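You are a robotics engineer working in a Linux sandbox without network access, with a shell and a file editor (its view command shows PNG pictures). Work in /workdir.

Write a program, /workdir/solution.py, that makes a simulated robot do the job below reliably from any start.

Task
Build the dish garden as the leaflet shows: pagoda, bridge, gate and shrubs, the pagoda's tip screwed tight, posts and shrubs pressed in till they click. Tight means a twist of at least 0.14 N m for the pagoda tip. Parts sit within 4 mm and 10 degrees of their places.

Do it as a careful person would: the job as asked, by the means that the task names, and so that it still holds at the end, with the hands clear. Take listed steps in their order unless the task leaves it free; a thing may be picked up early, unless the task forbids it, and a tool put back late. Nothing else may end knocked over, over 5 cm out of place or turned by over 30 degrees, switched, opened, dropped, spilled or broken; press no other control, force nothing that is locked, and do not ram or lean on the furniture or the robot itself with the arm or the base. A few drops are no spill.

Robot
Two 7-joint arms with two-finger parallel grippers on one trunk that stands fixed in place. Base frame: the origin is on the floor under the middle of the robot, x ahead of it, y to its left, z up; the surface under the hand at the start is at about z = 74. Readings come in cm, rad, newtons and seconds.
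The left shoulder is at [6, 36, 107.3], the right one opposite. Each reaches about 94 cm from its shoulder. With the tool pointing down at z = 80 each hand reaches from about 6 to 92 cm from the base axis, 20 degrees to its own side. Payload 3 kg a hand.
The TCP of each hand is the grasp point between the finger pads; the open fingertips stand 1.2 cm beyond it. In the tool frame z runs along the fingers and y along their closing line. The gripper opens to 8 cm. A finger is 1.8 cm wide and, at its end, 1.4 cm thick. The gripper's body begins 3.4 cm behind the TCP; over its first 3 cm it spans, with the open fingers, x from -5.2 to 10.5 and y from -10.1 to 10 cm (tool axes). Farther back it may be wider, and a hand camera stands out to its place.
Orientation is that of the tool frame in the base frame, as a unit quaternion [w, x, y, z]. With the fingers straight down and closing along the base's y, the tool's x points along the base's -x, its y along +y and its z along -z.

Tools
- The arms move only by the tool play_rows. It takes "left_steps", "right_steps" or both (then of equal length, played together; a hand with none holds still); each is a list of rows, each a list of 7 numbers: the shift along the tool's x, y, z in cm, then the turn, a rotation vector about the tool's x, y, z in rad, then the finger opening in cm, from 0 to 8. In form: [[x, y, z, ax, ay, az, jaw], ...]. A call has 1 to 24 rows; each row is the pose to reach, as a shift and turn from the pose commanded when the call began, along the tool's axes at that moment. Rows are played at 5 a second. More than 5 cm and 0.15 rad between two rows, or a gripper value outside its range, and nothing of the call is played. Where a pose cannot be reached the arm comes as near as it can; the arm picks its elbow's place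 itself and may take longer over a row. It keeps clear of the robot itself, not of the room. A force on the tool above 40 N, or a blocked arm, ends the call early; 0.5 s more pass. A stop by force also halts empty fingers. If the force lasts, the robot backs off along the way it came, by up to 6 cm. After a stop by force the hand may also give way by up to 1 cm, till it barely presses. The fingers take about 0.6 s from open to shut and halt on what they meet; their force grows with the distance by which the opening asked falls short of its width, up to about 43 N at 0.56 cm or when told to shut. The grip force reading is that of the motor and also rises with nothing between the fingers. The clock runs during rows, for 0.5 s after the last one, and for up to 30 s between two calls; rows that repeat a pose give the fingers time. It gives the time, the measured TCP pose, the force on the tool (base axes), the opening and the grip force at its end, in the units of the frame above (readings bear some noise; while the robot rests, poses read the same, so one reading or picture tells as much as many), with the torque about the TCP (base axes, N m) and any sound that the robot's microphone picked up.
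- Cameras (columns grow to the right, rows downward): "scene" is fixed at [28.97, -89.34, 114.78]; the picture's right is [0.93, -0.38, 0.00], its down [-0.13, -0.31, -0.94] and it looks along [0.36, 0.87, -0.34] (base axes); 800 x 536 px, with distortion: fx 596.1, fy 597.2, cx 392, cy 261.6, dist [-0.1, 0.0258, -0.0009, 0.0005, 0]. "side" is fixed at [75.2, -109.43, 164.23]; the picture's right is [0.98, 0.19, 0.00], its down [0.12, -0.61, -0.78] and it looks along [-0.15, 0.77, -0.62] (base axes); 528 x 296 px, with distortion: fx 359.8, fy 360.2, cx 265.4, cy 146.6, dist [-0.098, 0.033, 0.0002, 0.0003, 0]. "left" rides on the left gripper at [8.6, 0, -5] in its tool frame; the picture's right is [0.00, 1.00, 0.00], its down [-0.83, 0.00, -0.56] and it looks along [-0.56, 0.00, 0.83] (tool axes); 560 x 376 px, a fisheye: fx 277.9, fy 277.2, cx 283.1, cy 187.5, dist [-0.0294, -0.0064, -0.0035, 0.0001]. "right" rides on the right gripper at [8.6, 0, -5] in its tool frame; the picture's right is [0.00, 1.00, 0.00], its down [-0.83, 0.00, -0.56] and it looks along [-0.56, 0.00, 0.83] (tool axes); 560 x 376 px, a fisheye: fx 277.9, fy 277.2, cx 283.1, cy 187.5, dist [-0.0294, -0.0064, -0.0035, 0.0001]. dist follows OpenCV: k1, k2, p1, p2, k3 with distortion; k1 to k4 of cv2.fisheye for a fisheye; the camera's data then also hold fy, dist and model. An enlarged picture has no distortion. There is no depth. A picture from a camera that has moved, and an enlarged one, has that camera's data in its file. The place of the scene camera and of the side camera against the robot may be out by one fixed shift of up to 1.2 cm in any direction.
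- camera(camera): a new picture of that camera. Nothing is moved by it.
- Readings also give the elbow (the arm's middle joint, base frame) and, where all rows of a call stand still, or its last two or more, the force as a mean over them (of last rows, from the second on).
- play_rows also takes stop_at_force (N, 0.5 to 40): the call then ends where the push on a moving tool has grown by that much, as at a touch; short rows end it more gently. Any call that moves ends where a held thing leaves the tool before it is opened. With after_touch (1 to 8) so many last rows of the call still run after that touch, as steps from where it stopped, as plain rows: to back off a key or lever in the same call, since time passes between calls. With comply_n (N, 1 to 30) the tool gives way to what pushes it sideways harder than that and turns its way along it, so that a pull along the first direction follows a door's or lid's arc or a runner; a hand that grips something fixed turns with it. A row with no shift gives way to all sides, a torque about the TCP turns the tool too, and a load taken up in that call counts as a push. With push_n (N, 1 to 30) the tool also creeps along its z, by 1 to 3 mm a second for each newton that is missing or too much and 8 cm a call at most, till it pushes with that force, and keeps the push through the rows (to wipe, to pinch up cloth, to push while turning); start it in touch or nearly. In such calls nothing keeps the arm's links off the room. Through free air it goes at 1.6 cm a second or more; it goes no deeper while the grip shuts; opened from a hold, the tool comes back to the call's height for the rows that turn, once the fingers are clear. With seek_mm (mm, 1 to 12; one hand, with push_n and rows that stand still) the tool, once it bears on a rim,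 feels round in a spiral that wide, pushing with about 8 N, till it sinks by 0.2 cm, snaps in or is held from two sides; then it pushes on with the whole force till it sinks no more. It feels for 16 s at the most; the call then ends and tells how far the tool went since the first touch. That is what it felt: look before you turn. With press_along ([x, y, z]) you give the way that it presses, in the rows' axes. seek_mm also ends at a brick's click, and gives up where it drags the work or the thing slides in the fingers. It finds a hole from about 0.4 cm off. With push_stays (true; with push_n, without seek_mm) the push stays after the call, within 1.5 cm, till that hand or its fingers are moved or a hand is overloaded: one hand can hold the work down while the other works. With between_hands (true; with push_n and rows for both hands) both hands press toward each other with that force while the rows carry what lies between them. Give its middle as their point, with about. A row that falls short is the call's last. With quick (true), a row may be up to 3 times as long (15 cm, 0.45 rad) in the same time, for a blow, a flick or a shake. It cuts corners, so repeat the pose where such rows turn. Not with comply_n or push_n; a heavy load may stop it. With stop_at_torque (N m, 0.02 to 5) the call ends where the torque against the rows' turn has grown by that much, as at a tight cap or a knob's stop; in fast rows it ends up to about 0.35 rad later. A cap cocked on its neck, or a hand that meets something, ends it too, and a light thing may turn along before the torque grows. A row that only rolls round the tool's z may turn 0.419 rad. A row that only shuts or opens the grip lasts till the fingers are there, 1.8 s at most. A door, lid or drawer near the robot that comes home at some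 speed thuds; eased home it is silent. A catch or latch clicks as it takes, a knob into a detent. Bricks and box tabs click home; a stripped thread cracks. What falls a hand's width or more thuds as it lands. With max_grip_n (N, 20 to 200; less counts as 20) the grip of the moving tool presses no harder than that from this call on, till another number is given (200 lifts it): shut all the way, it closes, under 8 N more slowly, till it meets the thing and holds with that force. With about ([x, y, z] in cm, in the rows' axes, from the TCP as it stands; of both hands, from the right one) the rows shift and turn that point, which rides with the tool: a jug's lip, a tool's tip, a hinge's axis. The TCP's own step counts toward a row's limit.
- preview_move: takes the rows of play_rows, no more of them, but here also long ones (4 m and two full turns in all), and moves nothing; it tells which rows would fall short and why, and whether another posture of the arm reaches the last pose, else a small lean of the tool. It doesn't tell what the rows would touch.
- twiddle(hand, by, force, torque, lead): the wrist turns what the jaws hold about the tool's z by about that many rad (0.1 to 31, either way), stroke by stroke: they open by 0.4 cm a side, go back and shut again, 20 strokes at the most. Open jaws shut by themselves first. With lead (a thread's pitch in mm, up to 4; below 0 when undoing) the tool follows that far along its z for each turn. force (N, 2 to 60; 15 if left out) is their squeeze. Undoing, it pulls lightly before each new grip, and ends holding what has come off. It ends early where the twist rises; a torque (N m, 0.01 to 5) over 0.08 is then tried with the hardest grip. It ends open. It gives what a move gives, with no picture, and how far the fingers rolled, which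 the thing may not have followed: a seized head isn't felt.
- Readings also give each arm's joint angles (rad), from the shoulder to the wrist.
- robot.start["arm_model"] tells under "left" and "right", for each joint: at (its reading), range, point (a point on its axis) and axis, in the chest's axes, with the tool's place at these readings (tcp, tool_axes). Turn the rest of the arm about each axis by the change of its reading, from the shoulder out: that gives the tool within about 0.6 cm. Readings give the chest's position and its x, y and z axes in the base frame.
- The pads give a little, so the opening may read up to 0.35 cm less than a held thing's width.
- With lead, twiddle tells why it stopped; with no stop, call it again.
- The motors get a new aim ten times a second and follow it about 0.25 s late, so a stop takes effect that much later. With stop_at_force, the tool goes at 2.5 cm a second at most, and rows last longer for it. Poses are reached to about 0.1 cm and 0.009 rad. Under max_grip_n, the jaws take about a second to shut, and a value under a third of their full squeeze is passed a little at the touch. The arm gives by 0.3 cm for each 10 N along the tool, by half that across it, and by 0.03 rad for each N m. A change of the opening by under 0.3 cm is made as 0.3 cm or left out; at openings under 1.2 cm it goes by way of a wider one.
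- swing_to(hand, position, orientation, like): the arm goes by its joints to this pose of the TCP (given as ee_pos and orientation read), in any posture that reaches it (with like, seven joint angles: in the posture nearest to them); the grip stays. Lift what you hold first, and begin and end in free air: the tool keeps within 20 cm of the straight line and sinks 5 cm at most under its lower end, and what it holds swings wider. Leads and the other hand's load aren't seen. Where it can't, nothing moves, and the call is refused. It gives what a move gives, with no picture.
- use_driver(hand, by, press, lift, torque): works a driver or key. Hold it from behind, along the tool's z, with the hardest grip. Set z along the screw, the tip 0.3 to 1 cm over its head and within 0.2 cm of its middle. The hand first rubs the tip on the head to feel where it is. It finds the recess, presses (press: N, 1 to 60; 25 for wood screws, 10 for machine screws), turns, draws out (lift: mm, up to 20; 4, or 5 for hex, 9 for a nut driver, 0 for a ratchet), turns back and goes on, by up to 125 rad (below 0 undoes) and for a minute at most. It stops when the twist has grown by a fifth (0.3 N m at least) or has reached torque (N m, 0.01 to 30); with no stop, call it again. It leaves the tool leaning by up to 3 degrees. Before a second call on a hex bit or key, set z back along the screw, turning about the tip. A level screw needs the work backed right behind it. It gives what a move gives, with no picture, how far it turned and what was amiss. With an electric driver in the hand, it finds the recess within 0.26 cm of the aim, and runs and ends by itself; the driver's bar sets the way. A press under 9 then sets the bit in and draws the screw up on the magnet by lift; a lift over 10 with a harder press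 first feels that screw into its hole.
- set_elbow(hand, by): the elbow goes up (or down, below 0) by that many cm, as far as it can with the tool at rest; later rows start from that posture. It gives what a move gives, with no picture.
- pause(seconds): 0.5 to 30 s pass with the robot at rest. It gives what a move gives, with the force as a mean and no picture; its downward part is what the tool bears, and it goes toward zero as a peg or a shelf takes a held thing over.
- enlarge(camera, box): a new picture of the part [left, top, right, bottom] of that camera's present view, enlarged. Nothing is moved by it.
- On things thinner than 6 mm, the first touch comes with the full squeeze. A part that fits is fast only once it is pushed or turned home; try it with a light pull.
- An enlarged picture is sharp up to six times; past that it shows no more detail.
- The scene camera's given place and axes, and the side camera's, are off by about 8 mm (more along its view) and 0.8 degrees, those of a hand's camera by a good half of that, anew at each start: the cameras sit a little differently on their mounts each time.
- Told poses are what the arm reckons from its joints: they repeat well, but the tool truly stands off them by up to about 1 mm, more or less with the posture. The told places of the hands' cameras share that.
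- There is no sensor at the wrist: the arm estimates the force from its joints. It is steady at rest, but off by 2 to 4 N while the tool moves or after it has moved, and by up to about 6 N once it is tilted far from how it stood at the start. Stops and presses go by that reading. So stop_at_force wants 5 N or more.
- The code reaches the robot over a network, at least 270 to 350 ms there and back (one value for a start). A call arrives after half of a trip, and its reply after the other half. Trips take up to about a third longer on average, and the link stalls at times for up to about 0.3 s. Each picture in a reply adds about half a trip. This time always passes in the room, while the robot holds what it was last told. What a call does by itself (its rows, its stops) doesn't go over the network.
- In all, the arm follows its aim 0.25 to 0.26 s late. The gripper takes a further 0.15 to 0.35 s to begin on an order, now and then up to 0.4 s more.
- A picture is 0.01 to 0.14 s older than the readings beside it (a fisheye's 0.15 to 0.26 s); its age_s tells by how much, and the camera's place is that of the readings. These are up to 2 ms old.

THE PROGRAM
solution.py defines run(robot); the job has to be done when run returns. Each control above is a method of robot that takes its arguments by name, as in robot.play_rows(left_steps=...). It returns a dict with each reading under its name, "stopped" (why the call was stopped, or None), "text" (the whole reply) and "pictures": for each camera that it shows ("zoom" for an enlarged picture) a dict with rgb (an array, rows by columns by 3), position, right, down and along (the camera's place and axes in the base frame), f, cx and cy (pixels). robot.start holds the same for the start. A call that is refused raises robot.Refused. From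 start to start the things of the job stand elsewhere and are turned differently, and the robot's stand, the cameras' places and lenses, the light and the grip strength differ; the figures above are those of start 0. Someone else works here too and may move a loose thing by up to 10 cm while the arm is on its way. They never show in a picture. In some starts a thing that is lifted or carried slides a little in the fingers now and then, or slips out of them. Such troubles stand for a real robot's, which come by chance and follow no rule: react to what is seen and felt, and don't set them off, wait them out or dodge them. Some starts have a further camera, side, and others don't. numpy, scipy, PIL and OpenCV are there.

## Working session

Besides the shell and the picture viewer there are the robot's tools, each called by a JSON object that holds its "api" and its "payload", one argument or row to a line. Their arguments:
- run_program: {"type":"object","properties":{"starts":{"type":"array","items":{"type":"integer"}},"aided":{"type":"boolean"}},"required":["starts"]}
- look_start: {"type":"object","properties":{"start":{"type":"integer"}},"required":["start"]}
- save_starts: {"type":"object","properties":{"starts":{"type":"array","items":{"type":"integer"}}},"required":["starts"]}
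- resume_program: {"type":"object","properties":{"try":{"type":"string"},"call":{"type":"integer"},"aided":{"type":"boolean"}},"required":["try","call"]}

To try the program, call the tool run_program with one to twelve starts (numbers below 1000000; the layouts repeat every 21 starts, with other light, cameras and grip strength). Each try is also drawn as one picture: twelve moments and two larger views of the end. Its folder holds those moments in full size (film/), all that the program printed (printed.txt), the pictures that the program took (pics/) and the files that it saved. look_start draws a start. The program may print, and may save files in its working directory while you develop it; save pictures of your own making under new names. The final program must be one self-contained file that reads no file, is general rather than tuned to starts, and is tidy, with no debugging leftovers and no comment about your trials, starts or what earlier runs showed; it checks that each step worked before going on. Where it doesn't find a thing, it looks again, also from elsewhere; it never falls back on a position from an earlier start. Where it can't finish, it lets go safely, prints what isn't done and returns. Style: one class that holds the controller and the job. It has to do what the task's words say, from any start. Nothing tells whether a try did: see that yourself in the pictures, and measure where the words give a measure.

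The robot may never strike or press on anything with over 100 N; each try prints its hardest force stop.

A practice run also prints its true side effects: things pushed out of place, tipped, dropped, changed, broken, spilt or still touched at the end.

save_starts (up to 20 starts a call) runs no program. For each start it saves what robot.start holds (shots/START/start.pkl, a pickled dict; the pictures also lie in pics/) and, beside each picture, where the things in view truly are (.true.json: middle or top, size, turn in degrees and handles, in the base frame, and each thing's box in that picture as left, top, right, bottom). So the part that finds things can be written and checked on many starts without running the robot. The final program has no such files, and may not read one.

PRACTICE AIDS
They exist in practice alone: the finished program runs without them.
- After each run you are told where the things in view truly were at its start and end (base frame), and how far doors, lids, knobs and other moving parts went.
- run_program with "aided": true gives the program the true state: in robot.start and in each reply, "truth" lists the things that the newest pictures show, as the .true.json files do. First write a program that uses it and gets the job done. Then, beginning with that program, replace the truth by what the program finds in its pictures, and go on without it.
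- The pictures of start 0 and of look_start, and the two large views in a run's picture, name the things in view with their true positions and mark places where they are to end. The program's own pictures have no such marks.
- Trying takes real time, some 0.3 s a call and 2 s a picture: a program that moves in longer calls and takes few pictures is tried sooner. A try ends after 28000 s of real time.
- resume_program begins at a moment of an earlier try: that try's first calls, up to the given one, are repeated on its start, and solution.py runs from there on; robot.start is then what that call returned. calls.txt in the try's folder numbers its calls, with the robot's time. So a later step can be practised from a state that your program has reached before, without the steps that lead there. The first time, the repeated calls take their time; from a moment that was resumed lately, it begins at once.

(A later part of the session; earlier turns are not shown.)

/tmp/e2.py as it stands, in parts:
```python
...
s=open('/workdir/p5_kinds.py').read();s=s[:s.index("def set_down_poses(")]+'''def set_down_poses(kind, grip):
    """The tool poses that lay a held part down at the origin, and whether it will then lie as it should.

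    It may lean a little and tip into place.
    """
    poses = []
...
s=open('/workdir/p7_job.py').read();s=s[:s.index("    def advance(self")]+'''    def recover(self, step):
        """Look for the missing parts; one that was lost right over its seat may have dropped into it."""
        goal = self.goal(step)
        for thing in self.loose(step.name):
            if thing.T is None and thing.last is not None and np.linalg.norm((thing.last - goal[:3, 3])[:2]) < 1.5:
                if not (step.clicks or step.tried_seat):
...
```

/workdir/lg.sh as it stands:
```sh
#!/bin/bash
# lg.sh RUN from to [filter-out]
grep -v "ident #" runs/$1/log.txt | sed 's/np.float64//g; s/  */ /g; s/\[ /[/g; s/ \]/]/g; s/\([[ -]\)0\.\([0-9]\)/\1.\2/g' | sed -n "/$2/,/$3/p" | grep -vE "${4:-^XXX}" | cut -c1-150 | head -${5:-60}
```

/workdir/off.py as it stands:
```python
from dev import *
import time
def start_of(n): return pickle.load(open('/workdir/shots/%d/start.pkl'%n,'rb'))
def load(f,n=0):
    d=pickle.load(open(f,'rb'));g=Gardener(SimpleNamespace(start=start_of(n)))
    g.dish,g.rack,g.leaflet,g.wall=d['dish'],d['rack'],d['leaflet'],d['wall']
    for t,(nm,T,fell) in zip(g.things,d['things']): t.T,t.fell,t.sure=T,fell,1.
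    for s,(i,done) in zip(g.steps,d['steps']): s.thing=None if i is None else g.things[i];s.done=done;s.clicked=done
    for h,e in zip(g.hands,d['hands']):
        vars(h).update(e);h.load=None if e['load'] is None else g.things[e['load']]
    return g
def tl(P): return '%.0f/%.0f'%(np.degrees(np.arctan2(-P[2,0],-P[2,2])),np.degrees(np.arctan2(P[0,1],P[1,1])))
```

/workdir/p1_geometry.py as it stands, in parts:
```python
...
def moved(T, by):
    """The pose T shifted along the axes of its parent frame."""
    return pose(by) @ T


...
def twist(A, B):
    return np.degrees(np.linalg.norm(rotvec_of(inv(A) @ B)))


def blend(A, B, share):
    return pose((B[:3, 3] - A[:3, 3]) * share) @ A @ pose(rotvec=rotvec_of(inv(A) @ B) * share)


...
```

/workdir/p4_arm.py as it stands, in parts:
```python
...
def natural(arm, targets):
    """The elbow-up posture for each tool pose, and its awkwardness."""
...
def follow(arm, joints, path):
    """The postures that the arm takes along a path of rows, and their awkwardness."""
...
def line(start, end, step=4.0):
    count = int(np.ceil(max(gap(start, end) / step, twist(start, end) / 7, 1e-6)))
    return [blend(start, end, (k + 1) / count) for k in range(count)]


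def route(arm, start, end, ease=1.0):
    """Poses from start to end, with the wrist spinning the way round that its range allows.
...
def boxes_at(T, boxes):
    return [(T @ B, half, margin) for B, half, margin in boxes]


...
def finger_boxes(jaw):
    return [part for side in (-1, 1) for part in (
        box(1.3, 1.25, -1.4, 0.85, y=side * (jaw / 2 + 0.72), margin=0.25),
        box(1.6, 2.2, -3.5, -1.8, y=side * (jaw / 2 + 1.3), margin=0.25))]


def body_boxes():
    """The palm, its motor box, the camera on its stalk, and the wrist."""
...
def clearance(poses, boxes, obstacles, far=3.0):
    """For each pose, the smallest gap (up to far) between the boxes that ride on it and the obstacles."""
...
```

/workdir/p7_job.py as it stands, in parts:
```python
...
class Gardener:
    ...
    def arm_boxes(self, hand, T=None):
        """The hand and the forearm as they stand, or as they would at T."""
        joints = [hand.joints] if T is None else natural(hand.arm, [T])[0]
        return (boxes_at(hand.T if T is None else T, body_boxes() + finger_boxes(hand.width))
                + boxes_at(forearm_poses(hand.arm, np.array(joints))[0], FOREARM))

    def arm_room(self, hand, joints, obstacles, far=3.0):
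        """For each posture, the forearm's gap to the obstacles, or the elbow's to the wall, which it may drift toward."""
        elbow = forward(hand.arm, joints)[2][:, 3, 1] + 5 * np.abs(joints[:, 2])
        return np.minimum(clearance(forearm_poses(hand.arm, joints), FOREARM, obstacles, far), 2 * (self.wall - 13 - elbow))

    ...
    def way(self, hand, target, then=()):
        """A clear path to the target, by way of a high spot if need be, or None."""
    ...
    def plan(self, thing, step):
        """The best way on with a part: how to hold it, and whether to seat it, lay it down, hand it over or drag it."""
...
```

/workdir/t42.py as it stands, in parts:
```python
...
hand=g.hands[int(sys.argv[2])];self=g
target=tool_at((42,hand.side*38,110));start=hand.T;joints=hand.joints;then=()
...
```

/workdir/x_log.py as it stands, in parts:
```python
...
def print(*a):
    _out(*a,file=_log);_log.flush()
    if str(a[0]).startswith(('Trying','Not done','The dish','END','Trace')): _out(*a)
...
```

{"api": "run_program", "payload": {
  "starts": [147,148,149,150,151,152,153,154,155,156,157,158],
  "aided": true
}}

```text
start 147: the program ran to its end; ended at 1336 s after 502 calls; force stops 0; side effects: none; picture: runs/051_start147/film.png
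truly, at the start (base frame, cm): garden dish middle [68.6, -2.3, 82.4], turned -91.0 degrees; pagoda plinth middle [64.4, -32.6, 75.7], turned 146.0 degrees; large roof middle [90.1, -35.1, 75.0], turned 176.0 degrees; large storey middle [75.7, -33.7, 74.9], turned -83.0 degrees; medium roof middle [45.0, -28.3, 74.9], turned -12.0 degrees; small storey middle [40.7, -6.8, 74.8], turned -167.0 degrees; small roof middle [69.0, -45.3, 74.8], turned -165.0 degrees; bridge railing middle [67.4, 39.1, 78.0], turned -97.0 degrees; bridge railing middle [66.0, 28.2, 78.0], turned -97.0 degrees; bridge deck middle [47.7, -20.8, 75.2], turned 177.0 degrees; gate lintel middle [49.7, -0.1, 74.7], turned 164.0 degrees; pagoda tip middle [72.2, -23.3, 75.1], turned 1.0 degrees; gate post middle [60.3, 38.5, 79.2], turned 83.0 degrees; gate post middle [59.5, 32.5, 79.2], turned 83.0 degrees; green shrub middle [90.1, 25.0, 75.9], turned 106.0 degrees; red shrub middle [56.6, 41.1, 76.3], turned -148.0 degrees
truly, at the end (base frame, cm): garden dish middle [68.6, -2.4, 82.4], turned -91.0 degrees; pagoda plinth middle [72.4, -10.9, 78.9], turned -91.0 degrees; large roof middle [72.4, -11.0, 81.6], turned 89.0 degrees; large storey middle [72.4, -10.9, 83.6], turned 89.0 degrees; medium roof middle [72.5, -11.0, 85.4], turned 89.0 degrees; small storey middle [72.4, -11.0, 87.2], turned -91.0 degrees; small roof middle [72.4, -11.0, 88.8], turned 179.0 degrees; bridge railing middle [63.4, -1.2, 80.2], turned -91.0 degrees; bridge railing middle [66.8, -1.3, 80.2], turned 89.0 degrees; bridge deck middle [65.1, -1.2, 78.4], turned -91.0 degrees; gate lintel middle [65.3, 7.7, 84.5], turned -91.0 degrees; pagoda tip middle [72.4, -10.9, 91.5], turned -95.0 degrees; gate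 post middle [68.4, 7.6, 80.5], turned 13.0 degrees; gate post middle [62.2, 7.8, 80.5], turned 148.0 degrees; green shrub middle [62.9, -13.0, 79.1], turned 103.0 degrees; red shrub middle [74.4, -0.5, 79.1], turned -32.0 degrees
The dish garden is built.
END t 1335.8 calls 502 real 1801

start 148: the program ran to its end; ended at 1185 s after 475 calls; force stops 0; side effects: none; picture: runs/051_start148/film.png
truly, at the start (base frame, cm): garden dish middle [69.0, -2.8, 82.4], turned -89.0 degrees; pagoda plinth middle [78.0, -35.0, 75.7], turned -6.0 degrees; large roof middle [68.3, -28.0, 75.0], turned 139.0 degrees; large storey middle [77.9, -43.6, 74.9], turned 61.0 degrees; medium roof middle [60.0, -53.1, 74.9], turned -151.0 degrees; small storey middle [65.4, -41.1, 74.8], turned 113.0 degrees; small roof middle [82.7, -54.6, 74.8], turned 101.0 degrees; bridge railing middle [74.5, 33.0, 78.0], turned -90.0 degrees; bridge railing middle [74.5, 22.0, 78.0], turned -90.0 degrees; bridge deck middle [47.0, -22.8, 75.2], turned -139.0 degrees; gate lintel middle [49.0, 4.8, 74.7], turned -50.0 degrees; pagoda tip middle [44.2, -4.3, 75.1], turned 42.0 degrees; gate post middle [67.5, 31.5, 79.2], turned 90.0 degrees; gate post middle [67.5, 25.5, 79.2], turned 90.0 degrees; green shrub middle [86.3, 45.5, 75.9], turned -161.0 degrees; red shrub middle [54.3, 20.5, 75.9], turned -49.0 degrees
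truly, at the end (base frame, cm): garden dish middle [69.0, -2.9, 82.4], turned -89.0 degrees; pagoda plinth middle [73.1, -11.3, 78.9], turned -180.0 degrees; large roof middle [73.0, -11.3, 81.6], turned -89.0 degrees; large storey middle [73.1, -11.3, 83.6], turned -90.0 degrees; medium roof middle [73.1, -11.3, 85.4], turned 1.0 degrees; small storey middle [73.0, -11.3, 87.2], turned -179.0 degrees; small roof middle [73.0, -11.3, 88.8], turned -90.0 degrees; bridge railing middle [63.9, -1.9, 80.2], turned -89.0 degrees; bridge railing middle [67.3, -1.8, 80.2], turned 90.0 degrees; bridge deck middle [65.5, -1.9, 78.4], turned -89.0 degrees; gate lintel middle [65.4, 7.1, 84.5], turned -89.0 degrees; pagoda tip middle [73.0, -11.3, 91.5], turned -73.0 degrees; gate post middle [62.3, 7.1, 80.5], turned 135.0 degrees; gate post middle [68.5, 7.1, 80.5], turned 179.0 degrees; green shrub middle [74.9, 7.2, 79.1], turned 1.0 degrees; red shrub middle [74.7, -0.8, 79.1], turned -14.0 degrees
The dish garden is built.
END t 1184.9 calls 475 real 1572

start 149: the program ran to its end; ended at 1449 s after 530 calls; force stops 0; side effects: none; picture: runs/051_start149/film.png
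truly, at the start (base frame, cm): garden dish middle [71.0, 2.0, 82.4], turned -90.0 degrees; pagoda plinth middle [76.1, -21.5, 75.7], turned -169.0 degrees; large roof middle [40.0, -13.3, 75.0], turned -158.0 degrees; large storey middle [56.2, -19.8, 74.9], turned -44.0 degrees; medium roof middle [51.1, -5.9, 74.9], turned -145.0 degrees; small storey middle [69.8, -30.4, 74.8], turned 38.0 degrees; small roof middle [87.6, -31.2, 74.8], turned -106.0 degrees; bridge railing middle [74.5, 38.0, 78.0], turned -90.0 degrees; bridge railing middle [74.5, 27.0, 78.0], turned -90.0 degrees; bridge deck middle [56.5, 32.8, 75.2], turned 74.0 degrees; gate lintel middle [51.5, 15.2, 74.7], turned -8.0 degrees; pagoda tip middle [65.7, -16.4, 75.1], turned -164.0 degrees; gate post middle [67.5, 36.5, 79.2], turned 90.0 degrees; gate post middle [67.5, 30.5, 79.2], turned 90.0 degrees; green shrub middle [66.6, 50.2, 75.9], turned -24.0 degrees; red shrub middle [89.5, 28.6, 75.9], turned 172.0 degrees
truly, at the end (base frame, cm): garden dish middle [71.0, 2.0, 82.4], turned -90.0 degrees; pagoda plinth middle [75.0, -6.6, 78.9], turned 180.0 degrees; large roof middle [75.0, -6.5, 81.6], turned 90.0 degrees; large storey middle [75.0, -6.5, 83.6], turned 180.0 degrees; medium roof middle [75.0, -6.5, 85.4], turned 0.0 degrees; small storey middle [75.0, -6.5, 87.2], turned -90.0 degrees; small roof middle [75.0, -6.5, 88.8], turned -90.0 degrees; bridge railing middle [65.8, 2.8, 80.2], turned -90.0 degrees; bridge railing middle [69.2, 2.9, 80.2], turned 90.0 degrees; bridge deck middle [67.5, 2.9, 78.4], turned -90.0 degrees; gate lintel middle [67.5, 12.0, 84.5], turned -90.0 degrees; pagoda tip middle [75.0, -6.5, 91.5], turned 131.0 degrees; gate post middle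 [70.6, 12.0, 80.5], turned -120.0 degrees; gate post middle [64.4, 12.0, 80.5], turned 165.0 degrees; green shrub middle [77.0, 12.0, 79.1], turned 1.0 degrees; red shrub middle [76.8, 4.0, 79.1], turned -15.0 degrees
Trying again: the green shrub is no longer where it was.
Trying again: the green shrub may not lie as it was put down.
The dish garden is built.
END t 1448.9 calls 530 real 2077

start 150: the program ran to its end; ended at 1356 s after 512 calls; force stops 0; side effects: none; picture: runs/051_start150/film.png
truly, at the start (base frame, cm): garden dish middle [60.0, 1.0, 82.4], turned 178.0 degrees; pagoda plinth middle [91.5, -28.4, 75.7], turned -115.0 degrees; large roof middle [82.7, -40.3, 75.0], turned -90.0 degrees; large storey middle [64.4, -14.4, 74.9], turned 123.0 degrees; medium roof middle [73.6, -25.5, 74.9], turned -20.0 degrees; small storey middle [65.7, -26.9, 74.8], turned -104.0 degrees; small roof middle [52.0, -19.4, 74.8], turned -61.0 degrees; bridge railing middle [76.4, 41.1, 78.0], turned -68.0 degrees; bridge railing middle [80.4, 30.9, 78.0], turned -68.0 degrees; bridge deck middle [53.9, -31.0, 75.2], turned 88.0 degrees; gate lintel middle [51.4, 24.6, 74.7], turned -126.0 degrees; pagoda tip middle [73.7, -13.7, 75.1], turned -178.0 degrees; gate post middle [70.4, 37.2, 79.2], turned 112.0 degrees; gate post middle [72.6, 31.6, 79.2], turned 112.0 degrees; green shrub middle [53.1, 37.4, 75.9], turned -67.0 degrees; red shrub middle [71.8, 24.3, 76.3], turned -81.0 degrees
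truly, at the end (base frame, cm): garden dish middle [60.0, 1.0, 82.4], turned 178.0 degrees; pagoda plinth middle [51.3, -2.7, 78.9], turned -2.0 degrees; large roof middle [51.4, -2.7, 81.6], turned 178.0 degrees; large storey middle [51.3, -2.7, 83.6], turned 177.0 degrees; medium roof middle [51.3, -2.7, 85.4], turned -93.0 degrees; small storey middle [51.4, -2.6, 87.2], turned -92.0 degrees; small roof middle [51.3, -2.6, 88.8], turned -93.0 degrees; bridge railing middle [61.1, 6.0, 80.2], turned 177.0 degrees; bridge railing middle [61.0, 2.6, 80.2], turned -3.0 degrees; bridge deck middle [61.1, 4.4, 78.4], turned -3.0 degrees; gate lintel middle [70.1, 4.0, 84.5], turned 178.0 degrees; pagoda tip middle [51.4, -2.7, 91.5], turned 52.0 degrees; gate post middle [70.3, 7.2, 80.5], turned 132.0 degrees; gate post middle [70.0, 1.0, 80.5], turned 102.0 degrees; green shrub middle [69.7, -5.4, 79.1], turned -137.0 degrees; red shrub middle [61.8, -4.9, 79.1], turned -123.0 degrees
Trying again: the large storey slipped out of the fingers.
Trying again: the medium roof slipped out of the fingers.
The dish garden is built.
END t 1355.7 calls 512 real 1787

start 151: the program ran to its end; ended at 1229 s after 487 calls; force stops 0; side effects: none; picture: runs/051_start151/film.png
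truly, at the start (base frame, cm): garden dish middle [68.5, 3.6, 82.4], turned -83.0 degrees; pagoda plinth middle [52.6, -37.5, 75.7], turned -32.0 degrees; large roof middle [78.6, -25.3, 75.0], turned 115.0 degrees; large storey middle [51.8, -23.1, 74.9], turned -42.0 degrees; medium roof middle [67.8, -29.5, 74.9], turned -96.0 degrees; small storey middle [57.6, -20.9, 74.8], turned 0.0 degrees; small roof middle [72.3, -37.7, 74.8], turned 148.0 degrees; bridge railing middle [71.9, 41.1, 78.0], turned -81.0 degrees; bridge railing middle [73.5, 30.2, 78.0], turned -81.0 degrees; bridge deck middle [49.3, -9.1, 75.2], turned -83.0 degrees; gate lintel middle [42.7, 3.5, 74.7], turned 3.0 degrees; pagoda tip middle [91.0, -26.9, 75.1], turned -90.0 degrees; gate post middle [65.2, 38.6, 79.2], turned 99.0 degrees; gate post middle [66.1, 32.6, 79.2], turned 99.0 degrees; green shrub middle [48.5, 23.2, 75.9], turned 165.0 degrees; red shrub middle [94.3, 29.2, 75.9], turned -16.0 degrees
truly, at the end (base frame, cm): garden dish middle [68.5, 3.6, 82.4], turned -83.0 degrees; pagoda plinth middle [73.5, -4.3, 78.9], turned -83.0 degrees; large roof middle [73.5, -4.4, 81.6], turned -83.0 degrees; large storey middle [73.5, -4.3, 83.6], turned -83.0 degrees; medium roof middle [73.5, -4.3, 85.4], turned -173.0 degrees; small storey middle [73.5, -4.4, 87.2], turned 97.0 degrees; small roof middle [73.5, -4.4, 88.8], turned 7.0 degrees; bridge railing middle [63.2, 4.0, 80.2], turned -83.0 degrees; bridge railing middle [66.6, 4.3, 80.2], turned 97.0 degrees; bridge deck middle [64.8, 4.2, 78.4], turned -83.0 degrees; gate lintel middle [63.8, 13.1, 84.5], turned 97.0 degrees; pagoda tip middle [73.5, -4.3, 91.5], turned -70.0 degrees; gate post middle [60.8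, 12.7, 80.5], turned 167.0 degrees; gate post middle [66.9, 13.5, 80.5], turned 175.0 degrees; green shrub middle [73.3, 14.3, 79.1], turned -53.0 degrees; red shrub middle [74.0, 6.3, 79.1], turned -38.0 degrees
The dish garden is built.
END t 1228.7 calls 487 real 1703

start 152: the program ran to its end; ended at 1572 s after 594 calls; force stops 0; side effects: none; picture: runs/051_start152/film.png
truly, at the start (base frame, cm): garden dish middle [71.7, -9.9, 82.4], turned -88.0 degrees; pagoda plinth middle [51.3, -28.9, 75.7], turned 89.0 degrees; large roof middle [79.5, -59.2, 75.0], turned -92.0 degrees; large storey middle [91.0, -40.2, 74.9], turned -10.0 degrees; medium roof middle [72.2, -37.9, 74.9], turned -107.0 degrees; small storey middle [49.2, -44.0, 74.8], turned -23.0 degrees; small roof middle [70.0, -51.3, 74.8], turned 34.0 degrees; bridge railing middle [74.5, 28.0, 78.0], turned -90.0 degrees; bridge railing middle [74.5, 17.0, 78.0], turned -90.0 degrees; bridge deck middle [52.0, -16.6, 75.2], turned 66.0 degrees; gate lintel middle [47.7, 15.6, 74.7], turned -91.0 degrees; pagoda tip middle [48.2, 3.2, 75.1], turned 4.0 degrees; gate post middle [67.5, 26.5, 79.2], turned 90.0 degrees; gate post middle [67.5, 20.5, 79.2], turned 90.0 degrees; green shrub middle [71.9, 42.9, 75.9], turned -91.0 degrees; red shrub middle [81.0, 39.0, 75.9], turned 60.0 degrees
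truly, at the end (base frame, cm): garden dish middle [71.7, -9.9, 82.4], turned -88.0 degrees; pagoda plinth middle [75.9, -18.3, 78.9], turned -178.0 degrees; large roof middle [75.9, -18.2, 81.6], turned -88.0 degrees; large storey middle [75.9, -18.3, 83.6], turned -178.0 degrees; medium roof middle [75.9, -18.2, 85.4], turned 92.0 degrees; small storey middle [75.9, -18.3, 87.2], turned 92.0 degrees; small roof middle [75.9, -18.3, 88.8], turned 91.0 degrees; bridge railing middle [69.9, -9.0, 80.2], turned -88.0 degrees; bridge railing middle [66.5, -9.2, 80.2], turned -88.0 degrees; bridge deck middle [68.2, -9.0, 78.4], turned 92.0 degrees; gate lintel middle [67.9, 0.0, 84.5], turned -88.0 degrees; pagoda tip middle [75.9, -18.3, 91.5], turned -90.0 degrees; gate post middle [70.9, 0.1, 80.5], turned 137.0 degrees; gate post middle [64.7, -0.1, 80.5], turned -179.0 degrees; green shrub middle [77.3, 0.3, 79.1], turned -133.0 degrees; red shrub middle [77.4, -7.7, 79.1], turned -20.0 degrees
Trying again: the large storey is no longer where it was.
Trying again: the large storey slipped out of the fingers.
Trying again: the red shrub slipped out of the fingers.
Trying again: the red shrub slipped out of the fingers.
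Trying again: the green shrub slipped out of the fingers.
Trying again: the green shrub slipped out of the fingers.
Trying again: the green shrub needs another grip.
The dish garden is built.
END t 1571.9 calls 594 real 2078

start 153: the program ran to its end; ended at 1175 s after 459 calls; force stops 0; side effects: none; picture: runs/051_start153/film.png
truly, at the start (base frame, cm): garden dish middle [71.0, -1.2, 82.4], turned -89.0 degrees; pagoda plinth middle [70.1, -44.9, 75.7], turned 112.0 degrees; large roof middle [44.7, -39.5, 75.0], turned -86.0 degrees; large storey middle [75.4, -31.0, 74.9], turned -108.0 degrees; medium roof middle [63.7, -31.2, 74.9], turned 16.0 degrees; small storey middle [71.9, -37.7, 74.8], turned -122.0 degrees; small roof middle [78.3, -37.2, 74.8], turned 155.0 degrees; bridge railing middle [74.5, 33.0, 78.0], turned -90.0 degrees; bridge railing middle [74.5, 22.0, 78.0], turned -90.0 degrees; bridge deck middle [48.9, -22.2, 75.2], turned -119.0 degrees; gate lintel middle [78.4, 47.6, 74.7], turned -110.0 degrees; pagoda tip middle [59.6, -23.0, 75.1], turned -143.0 degrees; gate post middle [67.5, 31.5, 79.2], turned 90.0 degrees; gate post middle [67.5, 25.5, 79.2], turned 90.0 degrees; green shrub middle [90.3, 21.4, 75.9], turned 164.0 degrees; red shrub middle [54.9, 23.9, 75.9], turned -1.0 degrees
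truly, at the end (base frame, cm): garden dish middle [71.0, -1.2, 82.4], turned -89.0 degrees; pagoda plinth middle [75.1, -9.7, 78.9], turned 2.0 degrees; large roof middle [75.1, -9.6, 81.6], turned -179.0 degrees; large storey middle [75.1, -9.6, 83.6], turned 91.0 degrees; medium roof middle [75.1, -9.6, 85.4], turned -89.0 degrees; small storey middle [75.2, -9.6, 87.2], turned 1.0 degrees; small roof middle [75.1, -9.6, 88.8], turned 1.0 degrees; bridge railing middle [65.8, -0.3, 80.2], turned -88.0 degrees; bridge railing middle [69.2, -0.2, 80.2], turned 92.0 degrees; bridge deck middle [67.5, -0.3, 78.4], turned -88.0 degrees; gate lintel middle [67.2, 8.7, 84.5], turned -89.0 degrees; pagoda tip middle [75.1, -9.6, 91.5], turned -109.0 degrees; gate post middle [64.1, 8.6, 80.5], turned -29.0 degrees; gate post middle [70.3, 8.8, 80.5], turned 77.0 degrees; green shrub middle [65.7, -12.1, 79.1], turned -178.0 degrees; red shrub middle [76.7, 0.9, 79.1], turned -14.0 degrees
Trying again: the deck is no longer where it was.
The dish garden is built.
END t 1174.8 calls 459 real 1647

start 154: the program ran to its end; ended at 1522 s after 580 calls; force stops 0; side effects: none; picture: runs/051_start154/film.png
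truly, at the start (base frame, cm): garden dish middle [73.2, 4.5, 82.4], turned -91.0 degrees; pagoda plinth middle [49.4, -13.6, 75.7], turned -172.0 degrees; large roof middle [50.5, -31.1, 75.0], turned 62.0 degrees; large storey middle [63.6, -29.7, 74.9], turned -72.0 degrees; medium roof middle [71.5, -17.0, 74.9], turned -129.0 degrees; small storey middle [81.3, -13.7, 74.8], turned -176.0 degrees; small roof middle [57.7, -40.4, 74.8], turned 35.0 degrees; bridge railing middle [74.5, 38.0, 78.0], turned -90.0 degrees; bridge railing middle [74.5, 27.0, 78.0], turned -90.0 degrees; bridge deck middle [51.8, -3.3, 75.2], turned -66.0 degrees; gate lintel middle [55.6, 17.5, 74.7], turned 84.0 degrees; pagoda tip middle [55.4, 7.4, 75.1], turned 175.0 degrees; gate post middle [67.5, 36.5, 79.2], turned 90.0 degrees; gate post middle [67.5, 30.5, 79.2], turned 90.0 degrees; green shrub middle [76.0, 51.0, 75.9], turned 76.0 degrees; red shrub middle [86.7, 39.2, 76.3], turned 91.0 degrees
truly, at the end (base frame, cm): garden dish middle [73.3, 4.5, 82.4], turned -91.0 degrees; pagoda plinth middle [77.0, -4.1, 78.9], turned 88.0 degrees; large roof middle [77.0, -4.1, 81.6], turned -2.0 degrees; large storey middle [77.1, -4.1, 83.6], turned 178.0 degrees; medium roof middle [77.1, -4.1, 85.4], turned 178.0 degrees; small storey middle [77.0, -4.1, 87.2], turned 178.0 degrees; small roof middle [77.1, -4.1, 88.8], turned 178.0 degrees; bridge railing middle [68.0, 5.6, 80.2], turned -92.0 degrees; bridge railing middle [71.4, 5.6, 80.2], turned -92.0 degrees; bridge deck middle [69.7, 5.6, 78.4], turned -92.0 degrees; gate lintel middle [70.0, 14.6, 84.5], turned 88.0 degrees; pagoda tip middle [77.1, -4.1, 91.5], turned 115.0 degrees; gate post middle [73.1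, 14.5, 80.5], turned -47.0 degrees; gate post middle [66.9, 14.7, 80.5], turned -137.0 degrees; green shrub middle [67.5, -6.2, 79.1], turned -25.0 degrees; red shrub middle [79.1, 6.4, 79.1], turned -74.0 degrees
Trying again: the plinth is no longer where it was.
Trying again: the railing does not go in.
Trying again: the green shrub slipped out of the fingers.
The dish garden is built.
END t 1521.5 calls 580 real 2071

start 155: the program ran to its end; ended at 1734 s after 595 calls; force stops 0; side effects: none; picture: runs/051_start155/film.png
truly, at the start (base frame, cm): garden dish middle [71.8, 6.3, 82.4], turned -88.0 degrees; pagoda plinth middle [89.3, -27.2, 75.7], turned -151.0 degrees; large roof middle [46.3, -22.5, 75.0], turned -41.0 degrees; large storey middle [60.7, -29.7, 74.9], turned 168.0 degrees; medium roof middle [55.5, -13.2, 74.9], turned 120.0 degrees; small storey middle [78.2, -21.7, 74.8], turned 1.0 degrees; small roof middle [49.6, 2.5, 74.8], turned 37.0 degrees; bridge railing middle [71.0, 45.7, 78.0], turned -78.0 degrees; bridge railing middle [73.3, 35.0, 78.0], turned -78.0 degrees; bridge deck middle [47.2, 21.9, 75.2], turned 149.0 degrees; gate lintel middle [41.8, 5.3, 74.7], turned -177.0 degrees; pagoda tip middle [56.5, 9.0, 75.1], turned 39.0 degrees; gate post middle [64.5, 42.8, 79.2], turned 102.0 degrees; gate post middle [65.8, 36.9, 79.2], turned 102.0 degrees; green shrub middle [94.9, 41.0, 75.9], turned -153.0 degrees; red shrub middle [87.5, 41.0, 75.9], turned -109.0 degrees
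truly, at the end (base frame, cm): garden dish middle [71.8, 6.3, 82.4], turned -88.0 degrees; pagoda plinth middle [76.0, -2.1, 78.9], turned -88.0 degrees; large roof middle [76.0, -2.0, 81.6], turned -178.0 degrees; large storey middle [76.0, -2.1, 83.6], turned 92.0 degrees; medium roof middle [76.0, -2.1, 85.4], turned 91.0 degrees; small storey middle [76.0, -2.1, 87.2], turned 1.0 degrees; small roof middle [75.9, -2.1, 88.8], turned -88.0 degrees; bridge railing middle [66.6, 7.1, 80.2], turned -89.0 degrees; bridge railing middle [69.9, 7.2, 80.2], turned 91.0 degrees; bridge deck middle [68.3, 7.1, 78.4], turned 91.0 degrees; gate lintel middle [67.9, 16.2, 84.5], turned -88.0 degrees; pagoda tip middle [76.0, -2.1, 91.5], turned 112.0 degrees; gate post middle [71.1, 16.3, 80.5], turned 138.0 degrees; gate post middle [64.9, 16.1, 80.5], turned 137.0 degrees; green shrub middle [66.6, -4.7, 79.1], turned 122.0 degrees; red shrub middle [77.5, 8.4, 79.1], turned 131.0 degrees
Trying again: the deck is no longer where it was.
Trying again: the green shrub slipped out of the fingers.
Trying again: the green shrub is no longer where it was.
Trying again: the green shrub is no longer where it was.
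Trying again: the green shrub is no longer where it was.
The dish garden is built.
END t 1734.0 calls 595 real 2336

start 156: the program ran to its end; ended at 1199 s after 480 calls; force stops 0; side effects: none; picture: runs/051_start156/film.png
truly, at the start (base frame, cm): garden dish middle [70.7, 1.7, 82.4], turned -95.0 degrees; pagoda plinth middle [78.6, -21.6, 75.7], turned -64.0 degrees; large roof middle [48.0, -9.9, 75.0], turned 175.0 degrees; large storey middle [64.8, -35.5, 74.9], turned 41.0 degrees; medium roof middle [54.7, -21.3, 74.9], turned -58.0 degrees; small storey middle [57.9, -30.5, 74.8], turned 175.0 degrees; small roof middle [75.4, -43.2, 74.8], turned -41.0 degrees; bridge railing middle [79.0, 38.0, 78.0], turned -90.0 degrees; bridge railing middle [79.0, 27.0, 78.0], turned -90.0 degrees; bridge deck middle [44.9, 3.2, 75.2], turned -6.0 degrees; gate lintel middle [54.1, 15.7, 74.7], turned 18.0 degrees; pagoda tip middle [64.0, -19.4, 75.1], turned -88.0 degrees; gate post middle [72.0, 36.5, 79.2], turned 90.0 degrees; gate post middle [72.0, 30.5, 79.2], turned 90.0 degrees; green shrub middle [83.8, 49.5, 75.9], turned -122.0 degrees; red shrub middle [91.6, 31.5, 75.9], turned -177.0 degrees
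truly, at the end (base frame, cm): garden dish middle [70.8, 1.7, 82.4], turned -95.0 degrees; pagoda plinth middle [74.0, -7.1, 78.9], turned -95.0 degrees; large roof middle [74.0, -7.2, 81.6], turned 85.0 degrees; large storey middle [74.0, -7.2, 83.6], turned -5.0 degrees; medium roof middle [74.0, -7.1, 85.4], turned 175.0 degrees; small storey middle [74.0, -7.2, 87.2], turned -96.0 degrees; small roof middle [73.9, -7.2, 88.8], turned -6.0 degrees; bridge railing middle [65.7, 3.2, 80.2], turned -96.0 degrees; bridge railing middle [69.0, 2.9, 80.2], turned 84.0 degrees; bridge deck middle [67.3, 3.1, 78.4], turned -96.0 degrees; gate lintel middle [68.2, 12.0, 84.5], turned 84.0 degrees; pagoda tip middle [73.9, -7.2, 91.5], turned -85.0 degrees; gate post middle [65.1, 12.2, 80.5], turned 39.0 degrees; gate post middle [71.3, 11.7, 80.5], turned 24.0 degrees; green shrub middle [64.3, -8.6, 79.1], turned 114.0 degrees; red shrub middle [76.7, 3.1, 79.1], turned -21.0 degrees
Trying again: the large storey is no longer where it was.
The dish garden is built.
END t 1198.8 calls 480 real 1560

start 157: the program ran to its end; ended at 1261 s after 483 calls; force stops 0; side effects: none; picture: runs/051_start157/film.png
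truly, at the start (base frame, cm): garden dish middle [72.5, -2.6, 82.4], turned -91.0 degrees; pagoda plinth middle [51.0, -4.9, 75.7], turned -46.0 degrees; large roof middle [48.6, -20.8, 75.0], turned 98.0 degrees; large storey middle [64.8, -52.9, 74.9], turned 139.0 degrees; medium roof middle [75.6, -43.9, 74.9], turned 49.0 degrees; small storey middle [67.3, -26.3, 74.8], turned -19.0 degrees; small roof middle [57.3, -32.0, 74.8], turned 86.0 degrees; bridge railing middle [74.5, 33.0, 78.0], turned -90.0 degrees; bridge railing middle [74.5, 22.0, 78.0], turned -90.0 degrees; bridge deck middle [44.5, 7.2, 75.2], turned -27.0 degrees; gate lintel middle [57.5, 24.1, 74.7], turned 3.0 degrees; pagoda tip middle [70.7, -21.6, 75.1], turned -164.0 degrees; gate post middle [67.5, 31.5, 79.2], turned 90.0 degrees; gate post middle [67.5, 25.5, 79.2], turned 90.0 degrees; green shrub middle [94.6, 42.3, 75.9], turned 178.0 degrees; red shrub middle [91.1, 24.1, 75.9], turned -13.0 degrees
truly, at the end (base frame, cm): garden dish middle [72.5, -2.6, 82.4], turned -91.0 degrees; pagoda plinth middle [76.4, -11.2, 78.9], turned 179.0 degrees; large roof middle [76.3, -11.2, 81.6], turned -2.0 degrees; large storey middle [76.3, -11.2, 83.6], turned 88.0 degrees; medium roof middle [76.3, -11.2, 85.4], turned 89.0 degrees; small storey middle [76.3, -11.2, 87.2], turned 88.0 degrees; small roof middle [76.3, -11.2, 88.8], turned -91.0 degrees; bridge railing middle [67.4, -1.5, 80.2], turned -92.0 degrees; bridge railing middle [70.7, -1.6, 80.2], turned 89.0 degrees; bridge deck middle [69.1, -1.5, 78.4], turned -91.0 degrees; gate lintel middle [69.2, 7.5, 84.5], turned 89.0 degrees; pagoda tip middle [76.3, -11.2, 91.5], turned 112.0 degrees; gate post middle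 [72.4, 7.4, 80.5], turned 29.0 degrees; gate post middle [66.2, 7.5, 80.5], turned 133.0 degrees; green shrub middle [66.8, -13.3, 79.1], turned 118.0 degrees; red shrub middle [78.4, -0.8, 79.1], turned -2.0 degrees
The dish garden is built.
END t 1261.1 calls 483 real 1713

start 158: the program ran to its end; ended at 2487 s after 745 calls; force stops 0; side effects: garden rail2 on the floor; picture: runs/051_start158/film.png
truly, at the start (base frame, cm): garden dish middle [76.4, -1.1, 82.4], turned 98.0 degrees; pagoda plinth middle [55.0, -43.3, 75.7], turned -153.0 degrees; large roof middle [83.6, -23.9, 75.0], turned -177.0 degrees; large storey middle [80.1, -33.1, 74.9], turned -90.0 degrees; medium roof middle [71.7, -22.4, 74.9], turned -129.0 degrees; small storey middle [64.8, -21.8, 74.8], turned 8.0 degrees; small roof middle [90.2, -34.8, 74.8], turned 37.0 degrees; bridge railing middle [87.8, 33.6, 78.0], turned -91.0 degrees; bridge railing middle [87.7, 22.6, 78.0], turned -91.0 degrees; bridge deck middle [51.7, -22.9, 75.2], turned -130.0 degrees; gate lintel middle [50.1, -10.8, 74.7], turned -42.0 degrees; pagoda tip middle [59.7, -5.0, 75.1], turned -139.0 degrees; gate post middle [80.8, 32.2, 79.2], turned 89.0 degrees; gate post middle [80.7, 26.2, 79.2], turned 89.0 degrees; green shrub middle [83.4, 39.5, 76.3], turned 170.0 degrees; red shrub middle [70.0, 33.7, 75.9], turned 169.0 degrees
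truly, at the end (base frame, cm): garden dish middle [76.3, -1.1, 82.4], turned 98.0 degrees; pagoda plinth middle [71.2, 6.7, 78.9], turned 98.0 degrees; large roof middle [71.2, 6.7, 81.6], turned -82.0 degrees; large storey middle [71.1, 6.7, 83.6], turned 98.0 degrees; medium roof middle [71.1, 6.7, 85.4], turned -172.0 degrees; small storey middle [71.2, 6.7, 87.2], turned -172.0 degrees; small roof middle [71.2, 6.8, 88.8], turned 98.0 degrees; bridge railing middle [78.3, -1.8, 80.2], turned -82.0 degrees; bridge railing middle [-4.1, -61.6, 2.0], turned -139.0 degrees; bridge deck middle [79.9, -1.6, 78.4], turned 98.0 degrees; gate lintel middle [50.1, -10.8, 74.7], turned -42.0 degrees; pagoda tip middle [71.2, 6.7, 91.5], turned -130.0 degrees; gate post middle [80.6, 32.1, 79.2], turned 89.0 degrees; gate post middle [80.6, 26.1, 79.2], turned 89.0 degrees; green shrub middle [83.3, 39.5, 76.3], turned 169.0 degrees; red shrub middle [70.0, 33.7, 75.9], turned 169.0 degrees
Trying again: the plinth is no longer where it was.
Trying again: the large storey slipped out of the fingers.
Trying again: the railing slipped out of the fingers.
Trying again: the railing can't be found.
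Trying again: the railing can't be found.
Trying again: the railing can't be found.
Trying again: the railing can't be found.
Trying again: the railing can't be found.
Trace debug abort at railing
END t 2486.5 calls 745 real 3100
```

```bash
cd /workdir; n=$(grep -n "railing plan" runs/051_start158/log.txt | head -1 | cut -d: -f1); ./lg.sh 051_start158 "railing plan" "can't be found" "zzz" 70
```

```text
== #290 t760 railing plan 4.77 left w0.5 15/91 seat 15/82 1.7s
== #290 t760 railing plan 4.49 left w0.5 15/91 seat 15/82 2.4s
 confirm #294 railing .96 d [.02 .05 0.] .3
 TRUTH #297 bridge railing [87.5 33.6 78.] -90.0 7
 TRUTH #298 bridge railing [87.6 33.6 82.] -90.0 7
 held #299 True l .62 w .49 d(tool) [.31 .07 -.14] [-.06 .46 .06]
 plan 1.03 left w0.5 15/90 seat 15/82 .1s
 TRUTH #300 bridge railing [78.3 -2.3 83.2] -82.0 1
 reg l .40 [-.01 .03 -.02] | r .27 [-.08 .03 -.03] ang 117
 held #302 True l .68 r .27 w .49 d(tool) [-.37 -.02 .16] [0. .04 -.03]
 reg l .38 [-.01 .02 -.03] | r .23 [-.08 .03 -.02] ang 116
 held #308 True l .66 r .27 w .49 d(tool) [.08 -.01 -.16] [-.01 1.73 .03]
 lower left .17 [.03 .06] calls 2 F [.1 .6 -2.]
 TRUTH #315 bridge railing [78.3 -1.8 80.2] -82.0 0
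 reg l .42 [-.01 .03 -.02] | r .18 [-.08 .04 -.01] ang 103
 check #318 True ev .40 fill 1.00 [.05 .09 .04] 1.2
== #318 t825 railing plan 7.04 left w0.5 -0/91 rest 0/-30 [41. 0. 77.2] 4.0s
 confirm #320 railing .96 d [.02 -.03 0.] .6
 TRUTH #323 bridge railing [87.4 22.6 78.] -90.0 7
 TRUTH #323 gate post [80.6 32.1 79.2] 89.0 0
 TRUTH #324 bridge railing [87.3 22.6 81.9] -90.0 7
 held #325 True l .79 w .49 d(tool) [.31 .03 -.17] [-0. 2.39 0.]
 plan 2.97 left w0.5 0/90 rest 2/-30 [41.22 .09 77.11] .9s
 TRUTH #326 bridge railing [41.2 -.2 84.6] 30.0 3
 TRUTH #327 bridge railing [41.3 .1 79.9] 30.0 2
 TRUTH #328 bridge railing [41.2 0. 76.7] 30.0 2
 TRUTH #330 bridge railing [41.2 0. 76.] 30.0 0
 confirm #332 railing .99 d [.06 -.01 0.] .2
== #332 t863 railing plan .71 right w0.5 15/150 seat 15/-98 .5s
 confirm #336 railing .99 d [.17 .03 0.] .1
 TRUTH #340 bridge railing [41.1 0. 80.] 30.0 0
 held #341 True r .57 w .49 d(tool) [.34 -.02 -.1] [.01 1.14 -.04]
 plan .51 right w0.5 15/150 seat 16/-98 .0s
 TRUTH #342 bridge railing [48.8 -13.2 93.6] -100.0 15
 TRUTH #343 bridge railing [31.8 -33.7 78.] 41.0 164
 #343 r [51.33 -22.17 102.38] F [.4 .7 1.8] w .0 | the held thing left the tool; the commanded pose | thud
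 LOSE #343 railing [52.48 -21.88 100.87]
Trying again: the railing slipped out of the fingers.
 TRUTH #344 bridge railing [-4.1 -61.6 2.] -139.0 1
 #344 l [74.63 28.03 101.65] F [-2. .7 -.5] w .0 | | thud, thud
 confirm #345 railing .11 d [-1.24 -.01 0.] 1.0
 confirm #345 railing .11 d [-1.12 1.29 -0.] 1.7
 reident railing .00
 confirm #346 railing .16 d [-.8 .7 -0.] .0
 confirm #346 railing .11 d [-1.32 .88 -0.] 12.5
 reident railing .00
 find_parts #376 [('railing', False)]
Trying again: the railing can't be found.
```

View /workdir/runs/051_start158/film.png

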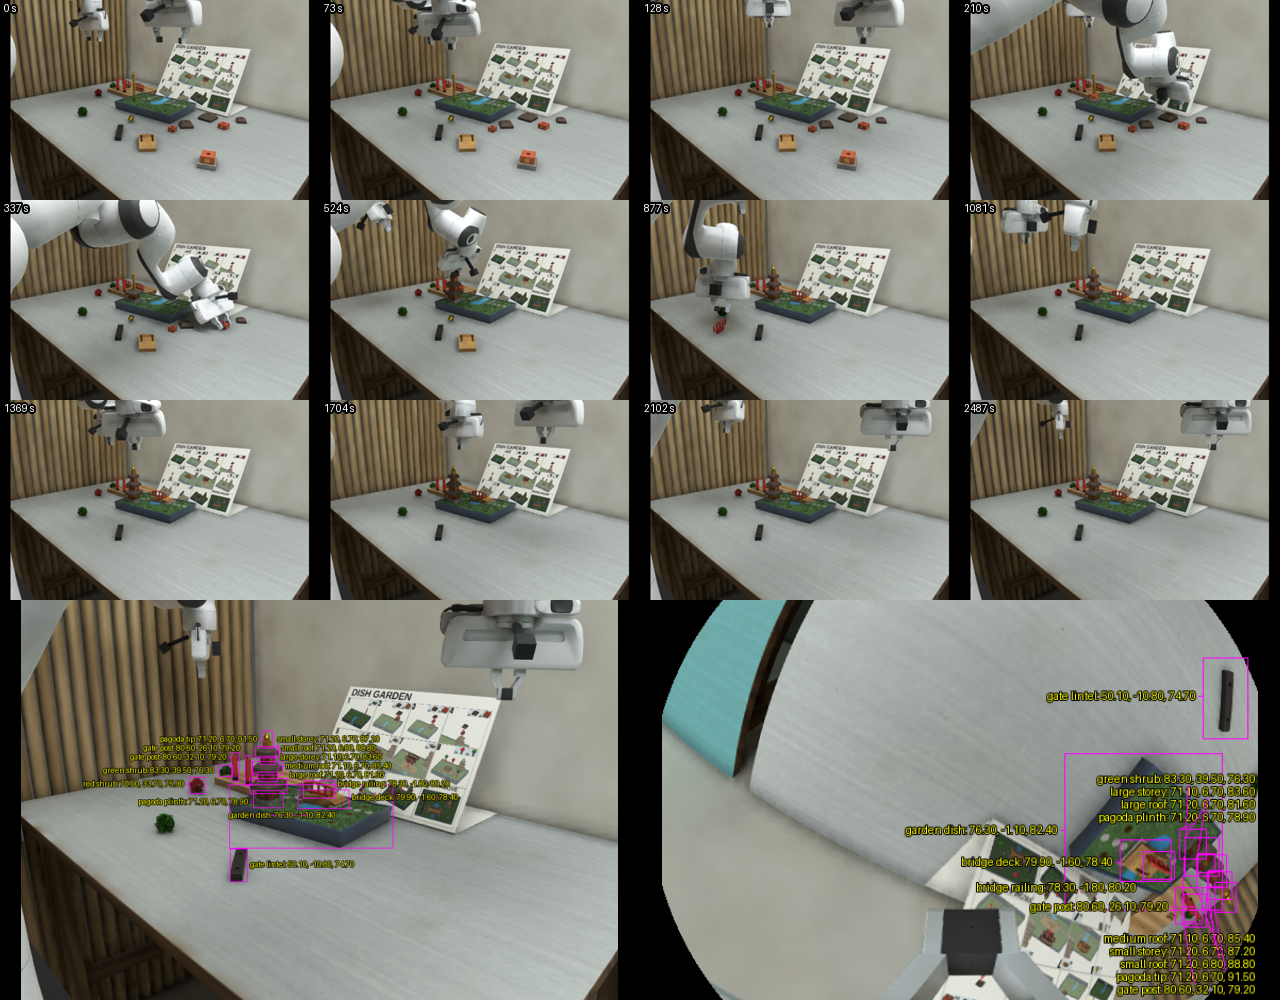

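```bash
cd /workdir && cat fake.py | head -50; cat > t55.py <<'E'
from fake import *
g=load('runs/051_start158/s0341_adv.pk');g.__class__=Fake
h=g.hands[1];step=next(s for s in g.steps if not s.done);p=g.plan(h.load,step);print(p.cost,p.T[:3,3],tl(p.T),h.T[:3,3],tl(h.T),h.joints)
above=moved(p.T,Z*(step.entry+1.5));then=line(above,p.T)
self=g;hand=h;start=h.T;joints=h.joints;target=above
other = self.arm_boxes(self.other(hand))
obstacles = self.obstacles(hand.load) + [(B, half, margin + 1.5) for B, half, margin in other]
boxes = body_boxes() + finger_boxes(hand.width if hand.load else max(hand.jaw, hand.width))
boxes += boxes_at(hand.grasp, hand.load.kind.boxes) if hand.load else []
limit = natural(hand.arm, [[target, *then][-1]])[1][0] + 0.7
ends = clearance([start, target], boxes, obstacles);print('ends',ends,limit)
low, top = sorted((start[2, 3], target[2, 3]))
for z in [low, (low + top) / 2, top] + [top + h for h in (3, 6, 10, 15, 21, 28) if top + h < 116]:
    A, B = (moved(T, Z * max(0, z - T[2, 3])) for T in (start, target))
    for ease in (1, 0.5, 0.25):
        legs = line(start, A, 3), route(hand.arm, A, B, ease), line(B, target, 3)
        path = [T for leg in legs for T in leg]
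        dense = [blend(a, b, s) for a, b in zip([start] + path, path) for s in (1 / 3, 2 / 3, 1)]
        aside = np.array([[np.linalg.norm((T - E)[:2, 3]) + twist(T, E) / 10 for E in (start, target)] for T in dense])
        m=(clearance(dense, boxes, obstacles) - (ends - 0.15 + 0.3 * aside).min(1).clip(max=1.5))
        postures, cost = follow(hand.arm, joints, path + list(then))
        print('%.0f'%z,ease,'clear %.2f at %d'%(m.min(),m.argmin()),'cost %.2f %.2f'%(cost.max(),cost[-1]),'room %.1f'%self.arm_room(hand, postures, obstacles).min(),len(path))
P=g.way(h,above,then);print(len(P),max(T[2,3] for T in P))
E
python3 t55.py
```

```text
from off import *
class Fake(Gardener):
    log=True
    def play(self,hand,poses,jaw=None,**k):
        if len(poses):
            hand.T=poses[-1];hand.joints=follow(hand.arm,hand.joints,poses)[0][-1]
            if hand.load: hand.load.T=hand.T@hand.grasp
            if self.log: print('   play',hand.name,len(poses),hand.T[:3,3],hand.joints)
        return True
    def raise_elbow(self,hand):
        if abs(hand.joints[2])>.3: print('   elbow');hand.joints=natural(hand.arm,[hand.T])[0][0]
    def unwind(self,hand): print('   unwind');hand.T=tool_at((50,hand.side*28,108));hand.joints=natural(hand.arm,[hand.T])[0][0]
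0.5124403374466319 [81.665 -3.02  81.405] 16/-98 [42.77  0.95 81.25] 15/150 [-0.037  0.672  0.815  2.094 -0.545  0.911 -2.534]
ends [3.    1.487] 1.16948825508327
81 1 clear -3.64 at 36 cost 0.47 0.47 room 3.0 21
81 0.5 clear -3.60 at 39 cost 0.48 0.48 room 3.0 22
81 0.25 clear -3.98 at 47 cost 0.48 0.48 room 2.8 26
83 1 clear -3.34 at 33 cost 0.47 0.47 room 3.0 21
83 0.5 clear -3.30 at 38 cost 0.48 0.48 room 3.0 22
83 0.25 clear -3.58 at 47 cost 0.48 0.48 room 2.6 26
84 1 clear -3.10 at 39 cost 0.47 0.47 room 2.9 22
84 0.5 clear -3.07 at 41 cost 0.48 0.48 room 3.0 23
84 0.25 clear -3.58 at 50 cost 0.48 0.48 room 2.4 27
87 1 clear -3.31 at 17 cost 0.48 0.48 room 1.0 23
87 0.5 clear -3.58 at 19 cost 0.48 0.48 room 1.6 24
87 0.25 clear -3.14 at 52 cost 0.49 0.49 room 0.5 28
90 1 clear -4.68 at 19 cost 0.53 0.48 room -1.1 25
90 0.5 clear -4.83 at 21 cost 0.53 0.49 room -0.4 26
90 0.25 clear -5.21 at 28 cost 0.53 0.49 room -1.4 30
94 1 clear -8.62 at 22 cost 0.65 0.49 room -4.3 28
94 0.5 clear -8.79 at 25 cost 0.65 0.50 room -3.5 29
94 0.25 clear -9.07 at 33 cost 0.65 0.51 room -4.3 33
99 1 clear -11.39 at 30 cost inf 0.51 room -6.3 31
99 0.5 clear -11.46 at 33 cost inf 0.52 room -6.3 32
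99 0.25 clear -10.22 at 42 cost inf 0.53 room -7.2 36
105 1 clear -10.35 at 39 cost inf 0.49 room -6.1 35
105 0.5 clear -10.24 at 41 cost inf 0.50 room -6.5 36
105 0.25 clear -10.00 at 47 cost inf 0.50 room -7.4 40
112 1 clear -9.21 at 46 cost inf 0.45 room -6.3 40
112 0.5 clear -9.15 at 49 cost inf 0.45 room -6.5 41
112 0.25 clear -9.04 at 54 cost inf 0.45 room -5.5 45
60 104.0
```

```bash
cd /workdir && grep -h -B1 "slipped out" runs/0[345]*/log.txt | grep LOSE | sed 's/  */ /g' | awk '{print $(NF)}' | tr -d ']' | sort -n | tr '\n' ' '; echo; sed -n 330,346p runs/051_start158/calls.txt | cut -c1-200
```

```text
            77.76 78.62 78.67 78.67 78.76 78.82 78.83 78.86 78.89 78.89 78.94 78.95 78.95 78.96 79.09 79.11 79.13 79.17 79.22 79.25 79.67 79.76 79.82 79.82 79.84 79.87 79.87 79.88 79.88 79.89 79.91 79.91 80.04 80.08 81.38 81.56 81.61 81.68 81.73 81.75 81.92 81.97 82.02 82.09 82.12 82.38 82.85 82.88 83.07 83.26 83.28 83.39 83.44 83.58 83.59 83.67 83.68 83.71 84.63 84.63 85.65 85.85 85.95 86.03 86.09 86.13 86.18 86.24 86.25 86.26 86.26 86.27 86.27 86.28 86.29 86.29 86.34 86.34 86.35 86.36 86.43 86.71 86.72 86.97 87.31 87.43 87.53 87.97 87.98 88.01 88.73 88.74 88.82 89.02 89.28 89.35 89.49 90.12 90.13 90.16 90.16 90.19 90.52 90.59 91.25 91.32 91.83 93.23 93.24 93.25 93.32 93.34 93.42 93.47 93.48 93.58 95.85 96.01 96.14 96.23 96.26 96.34 96.34 96.36 96.41 96.42 96.43 96.45 96.46 96.52 96.72 97.11 97.18 98.26 99.92 100.04 100.45 100.73 100.78 100.87 103.14 103.54 
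330 861.1 s play_rows
331 862.8 s play_rows
332 863.2 s enlarge
333 868.5 s play_rows
334 874.7 s play_rows
335 876.6 s play_rows
336 877.0 s enlarge
337 878.5 s play_rows
338 882.4 s play_rows
339 885.2 s play_rows
340 886.9 s play_rows
341 887.4 s enlarge
342 894.8 s play_rows
343 897.9 s play_rows
344 901.0 s play_rows
345 901.5 s enlarge
346 904.4 s enlarge
```

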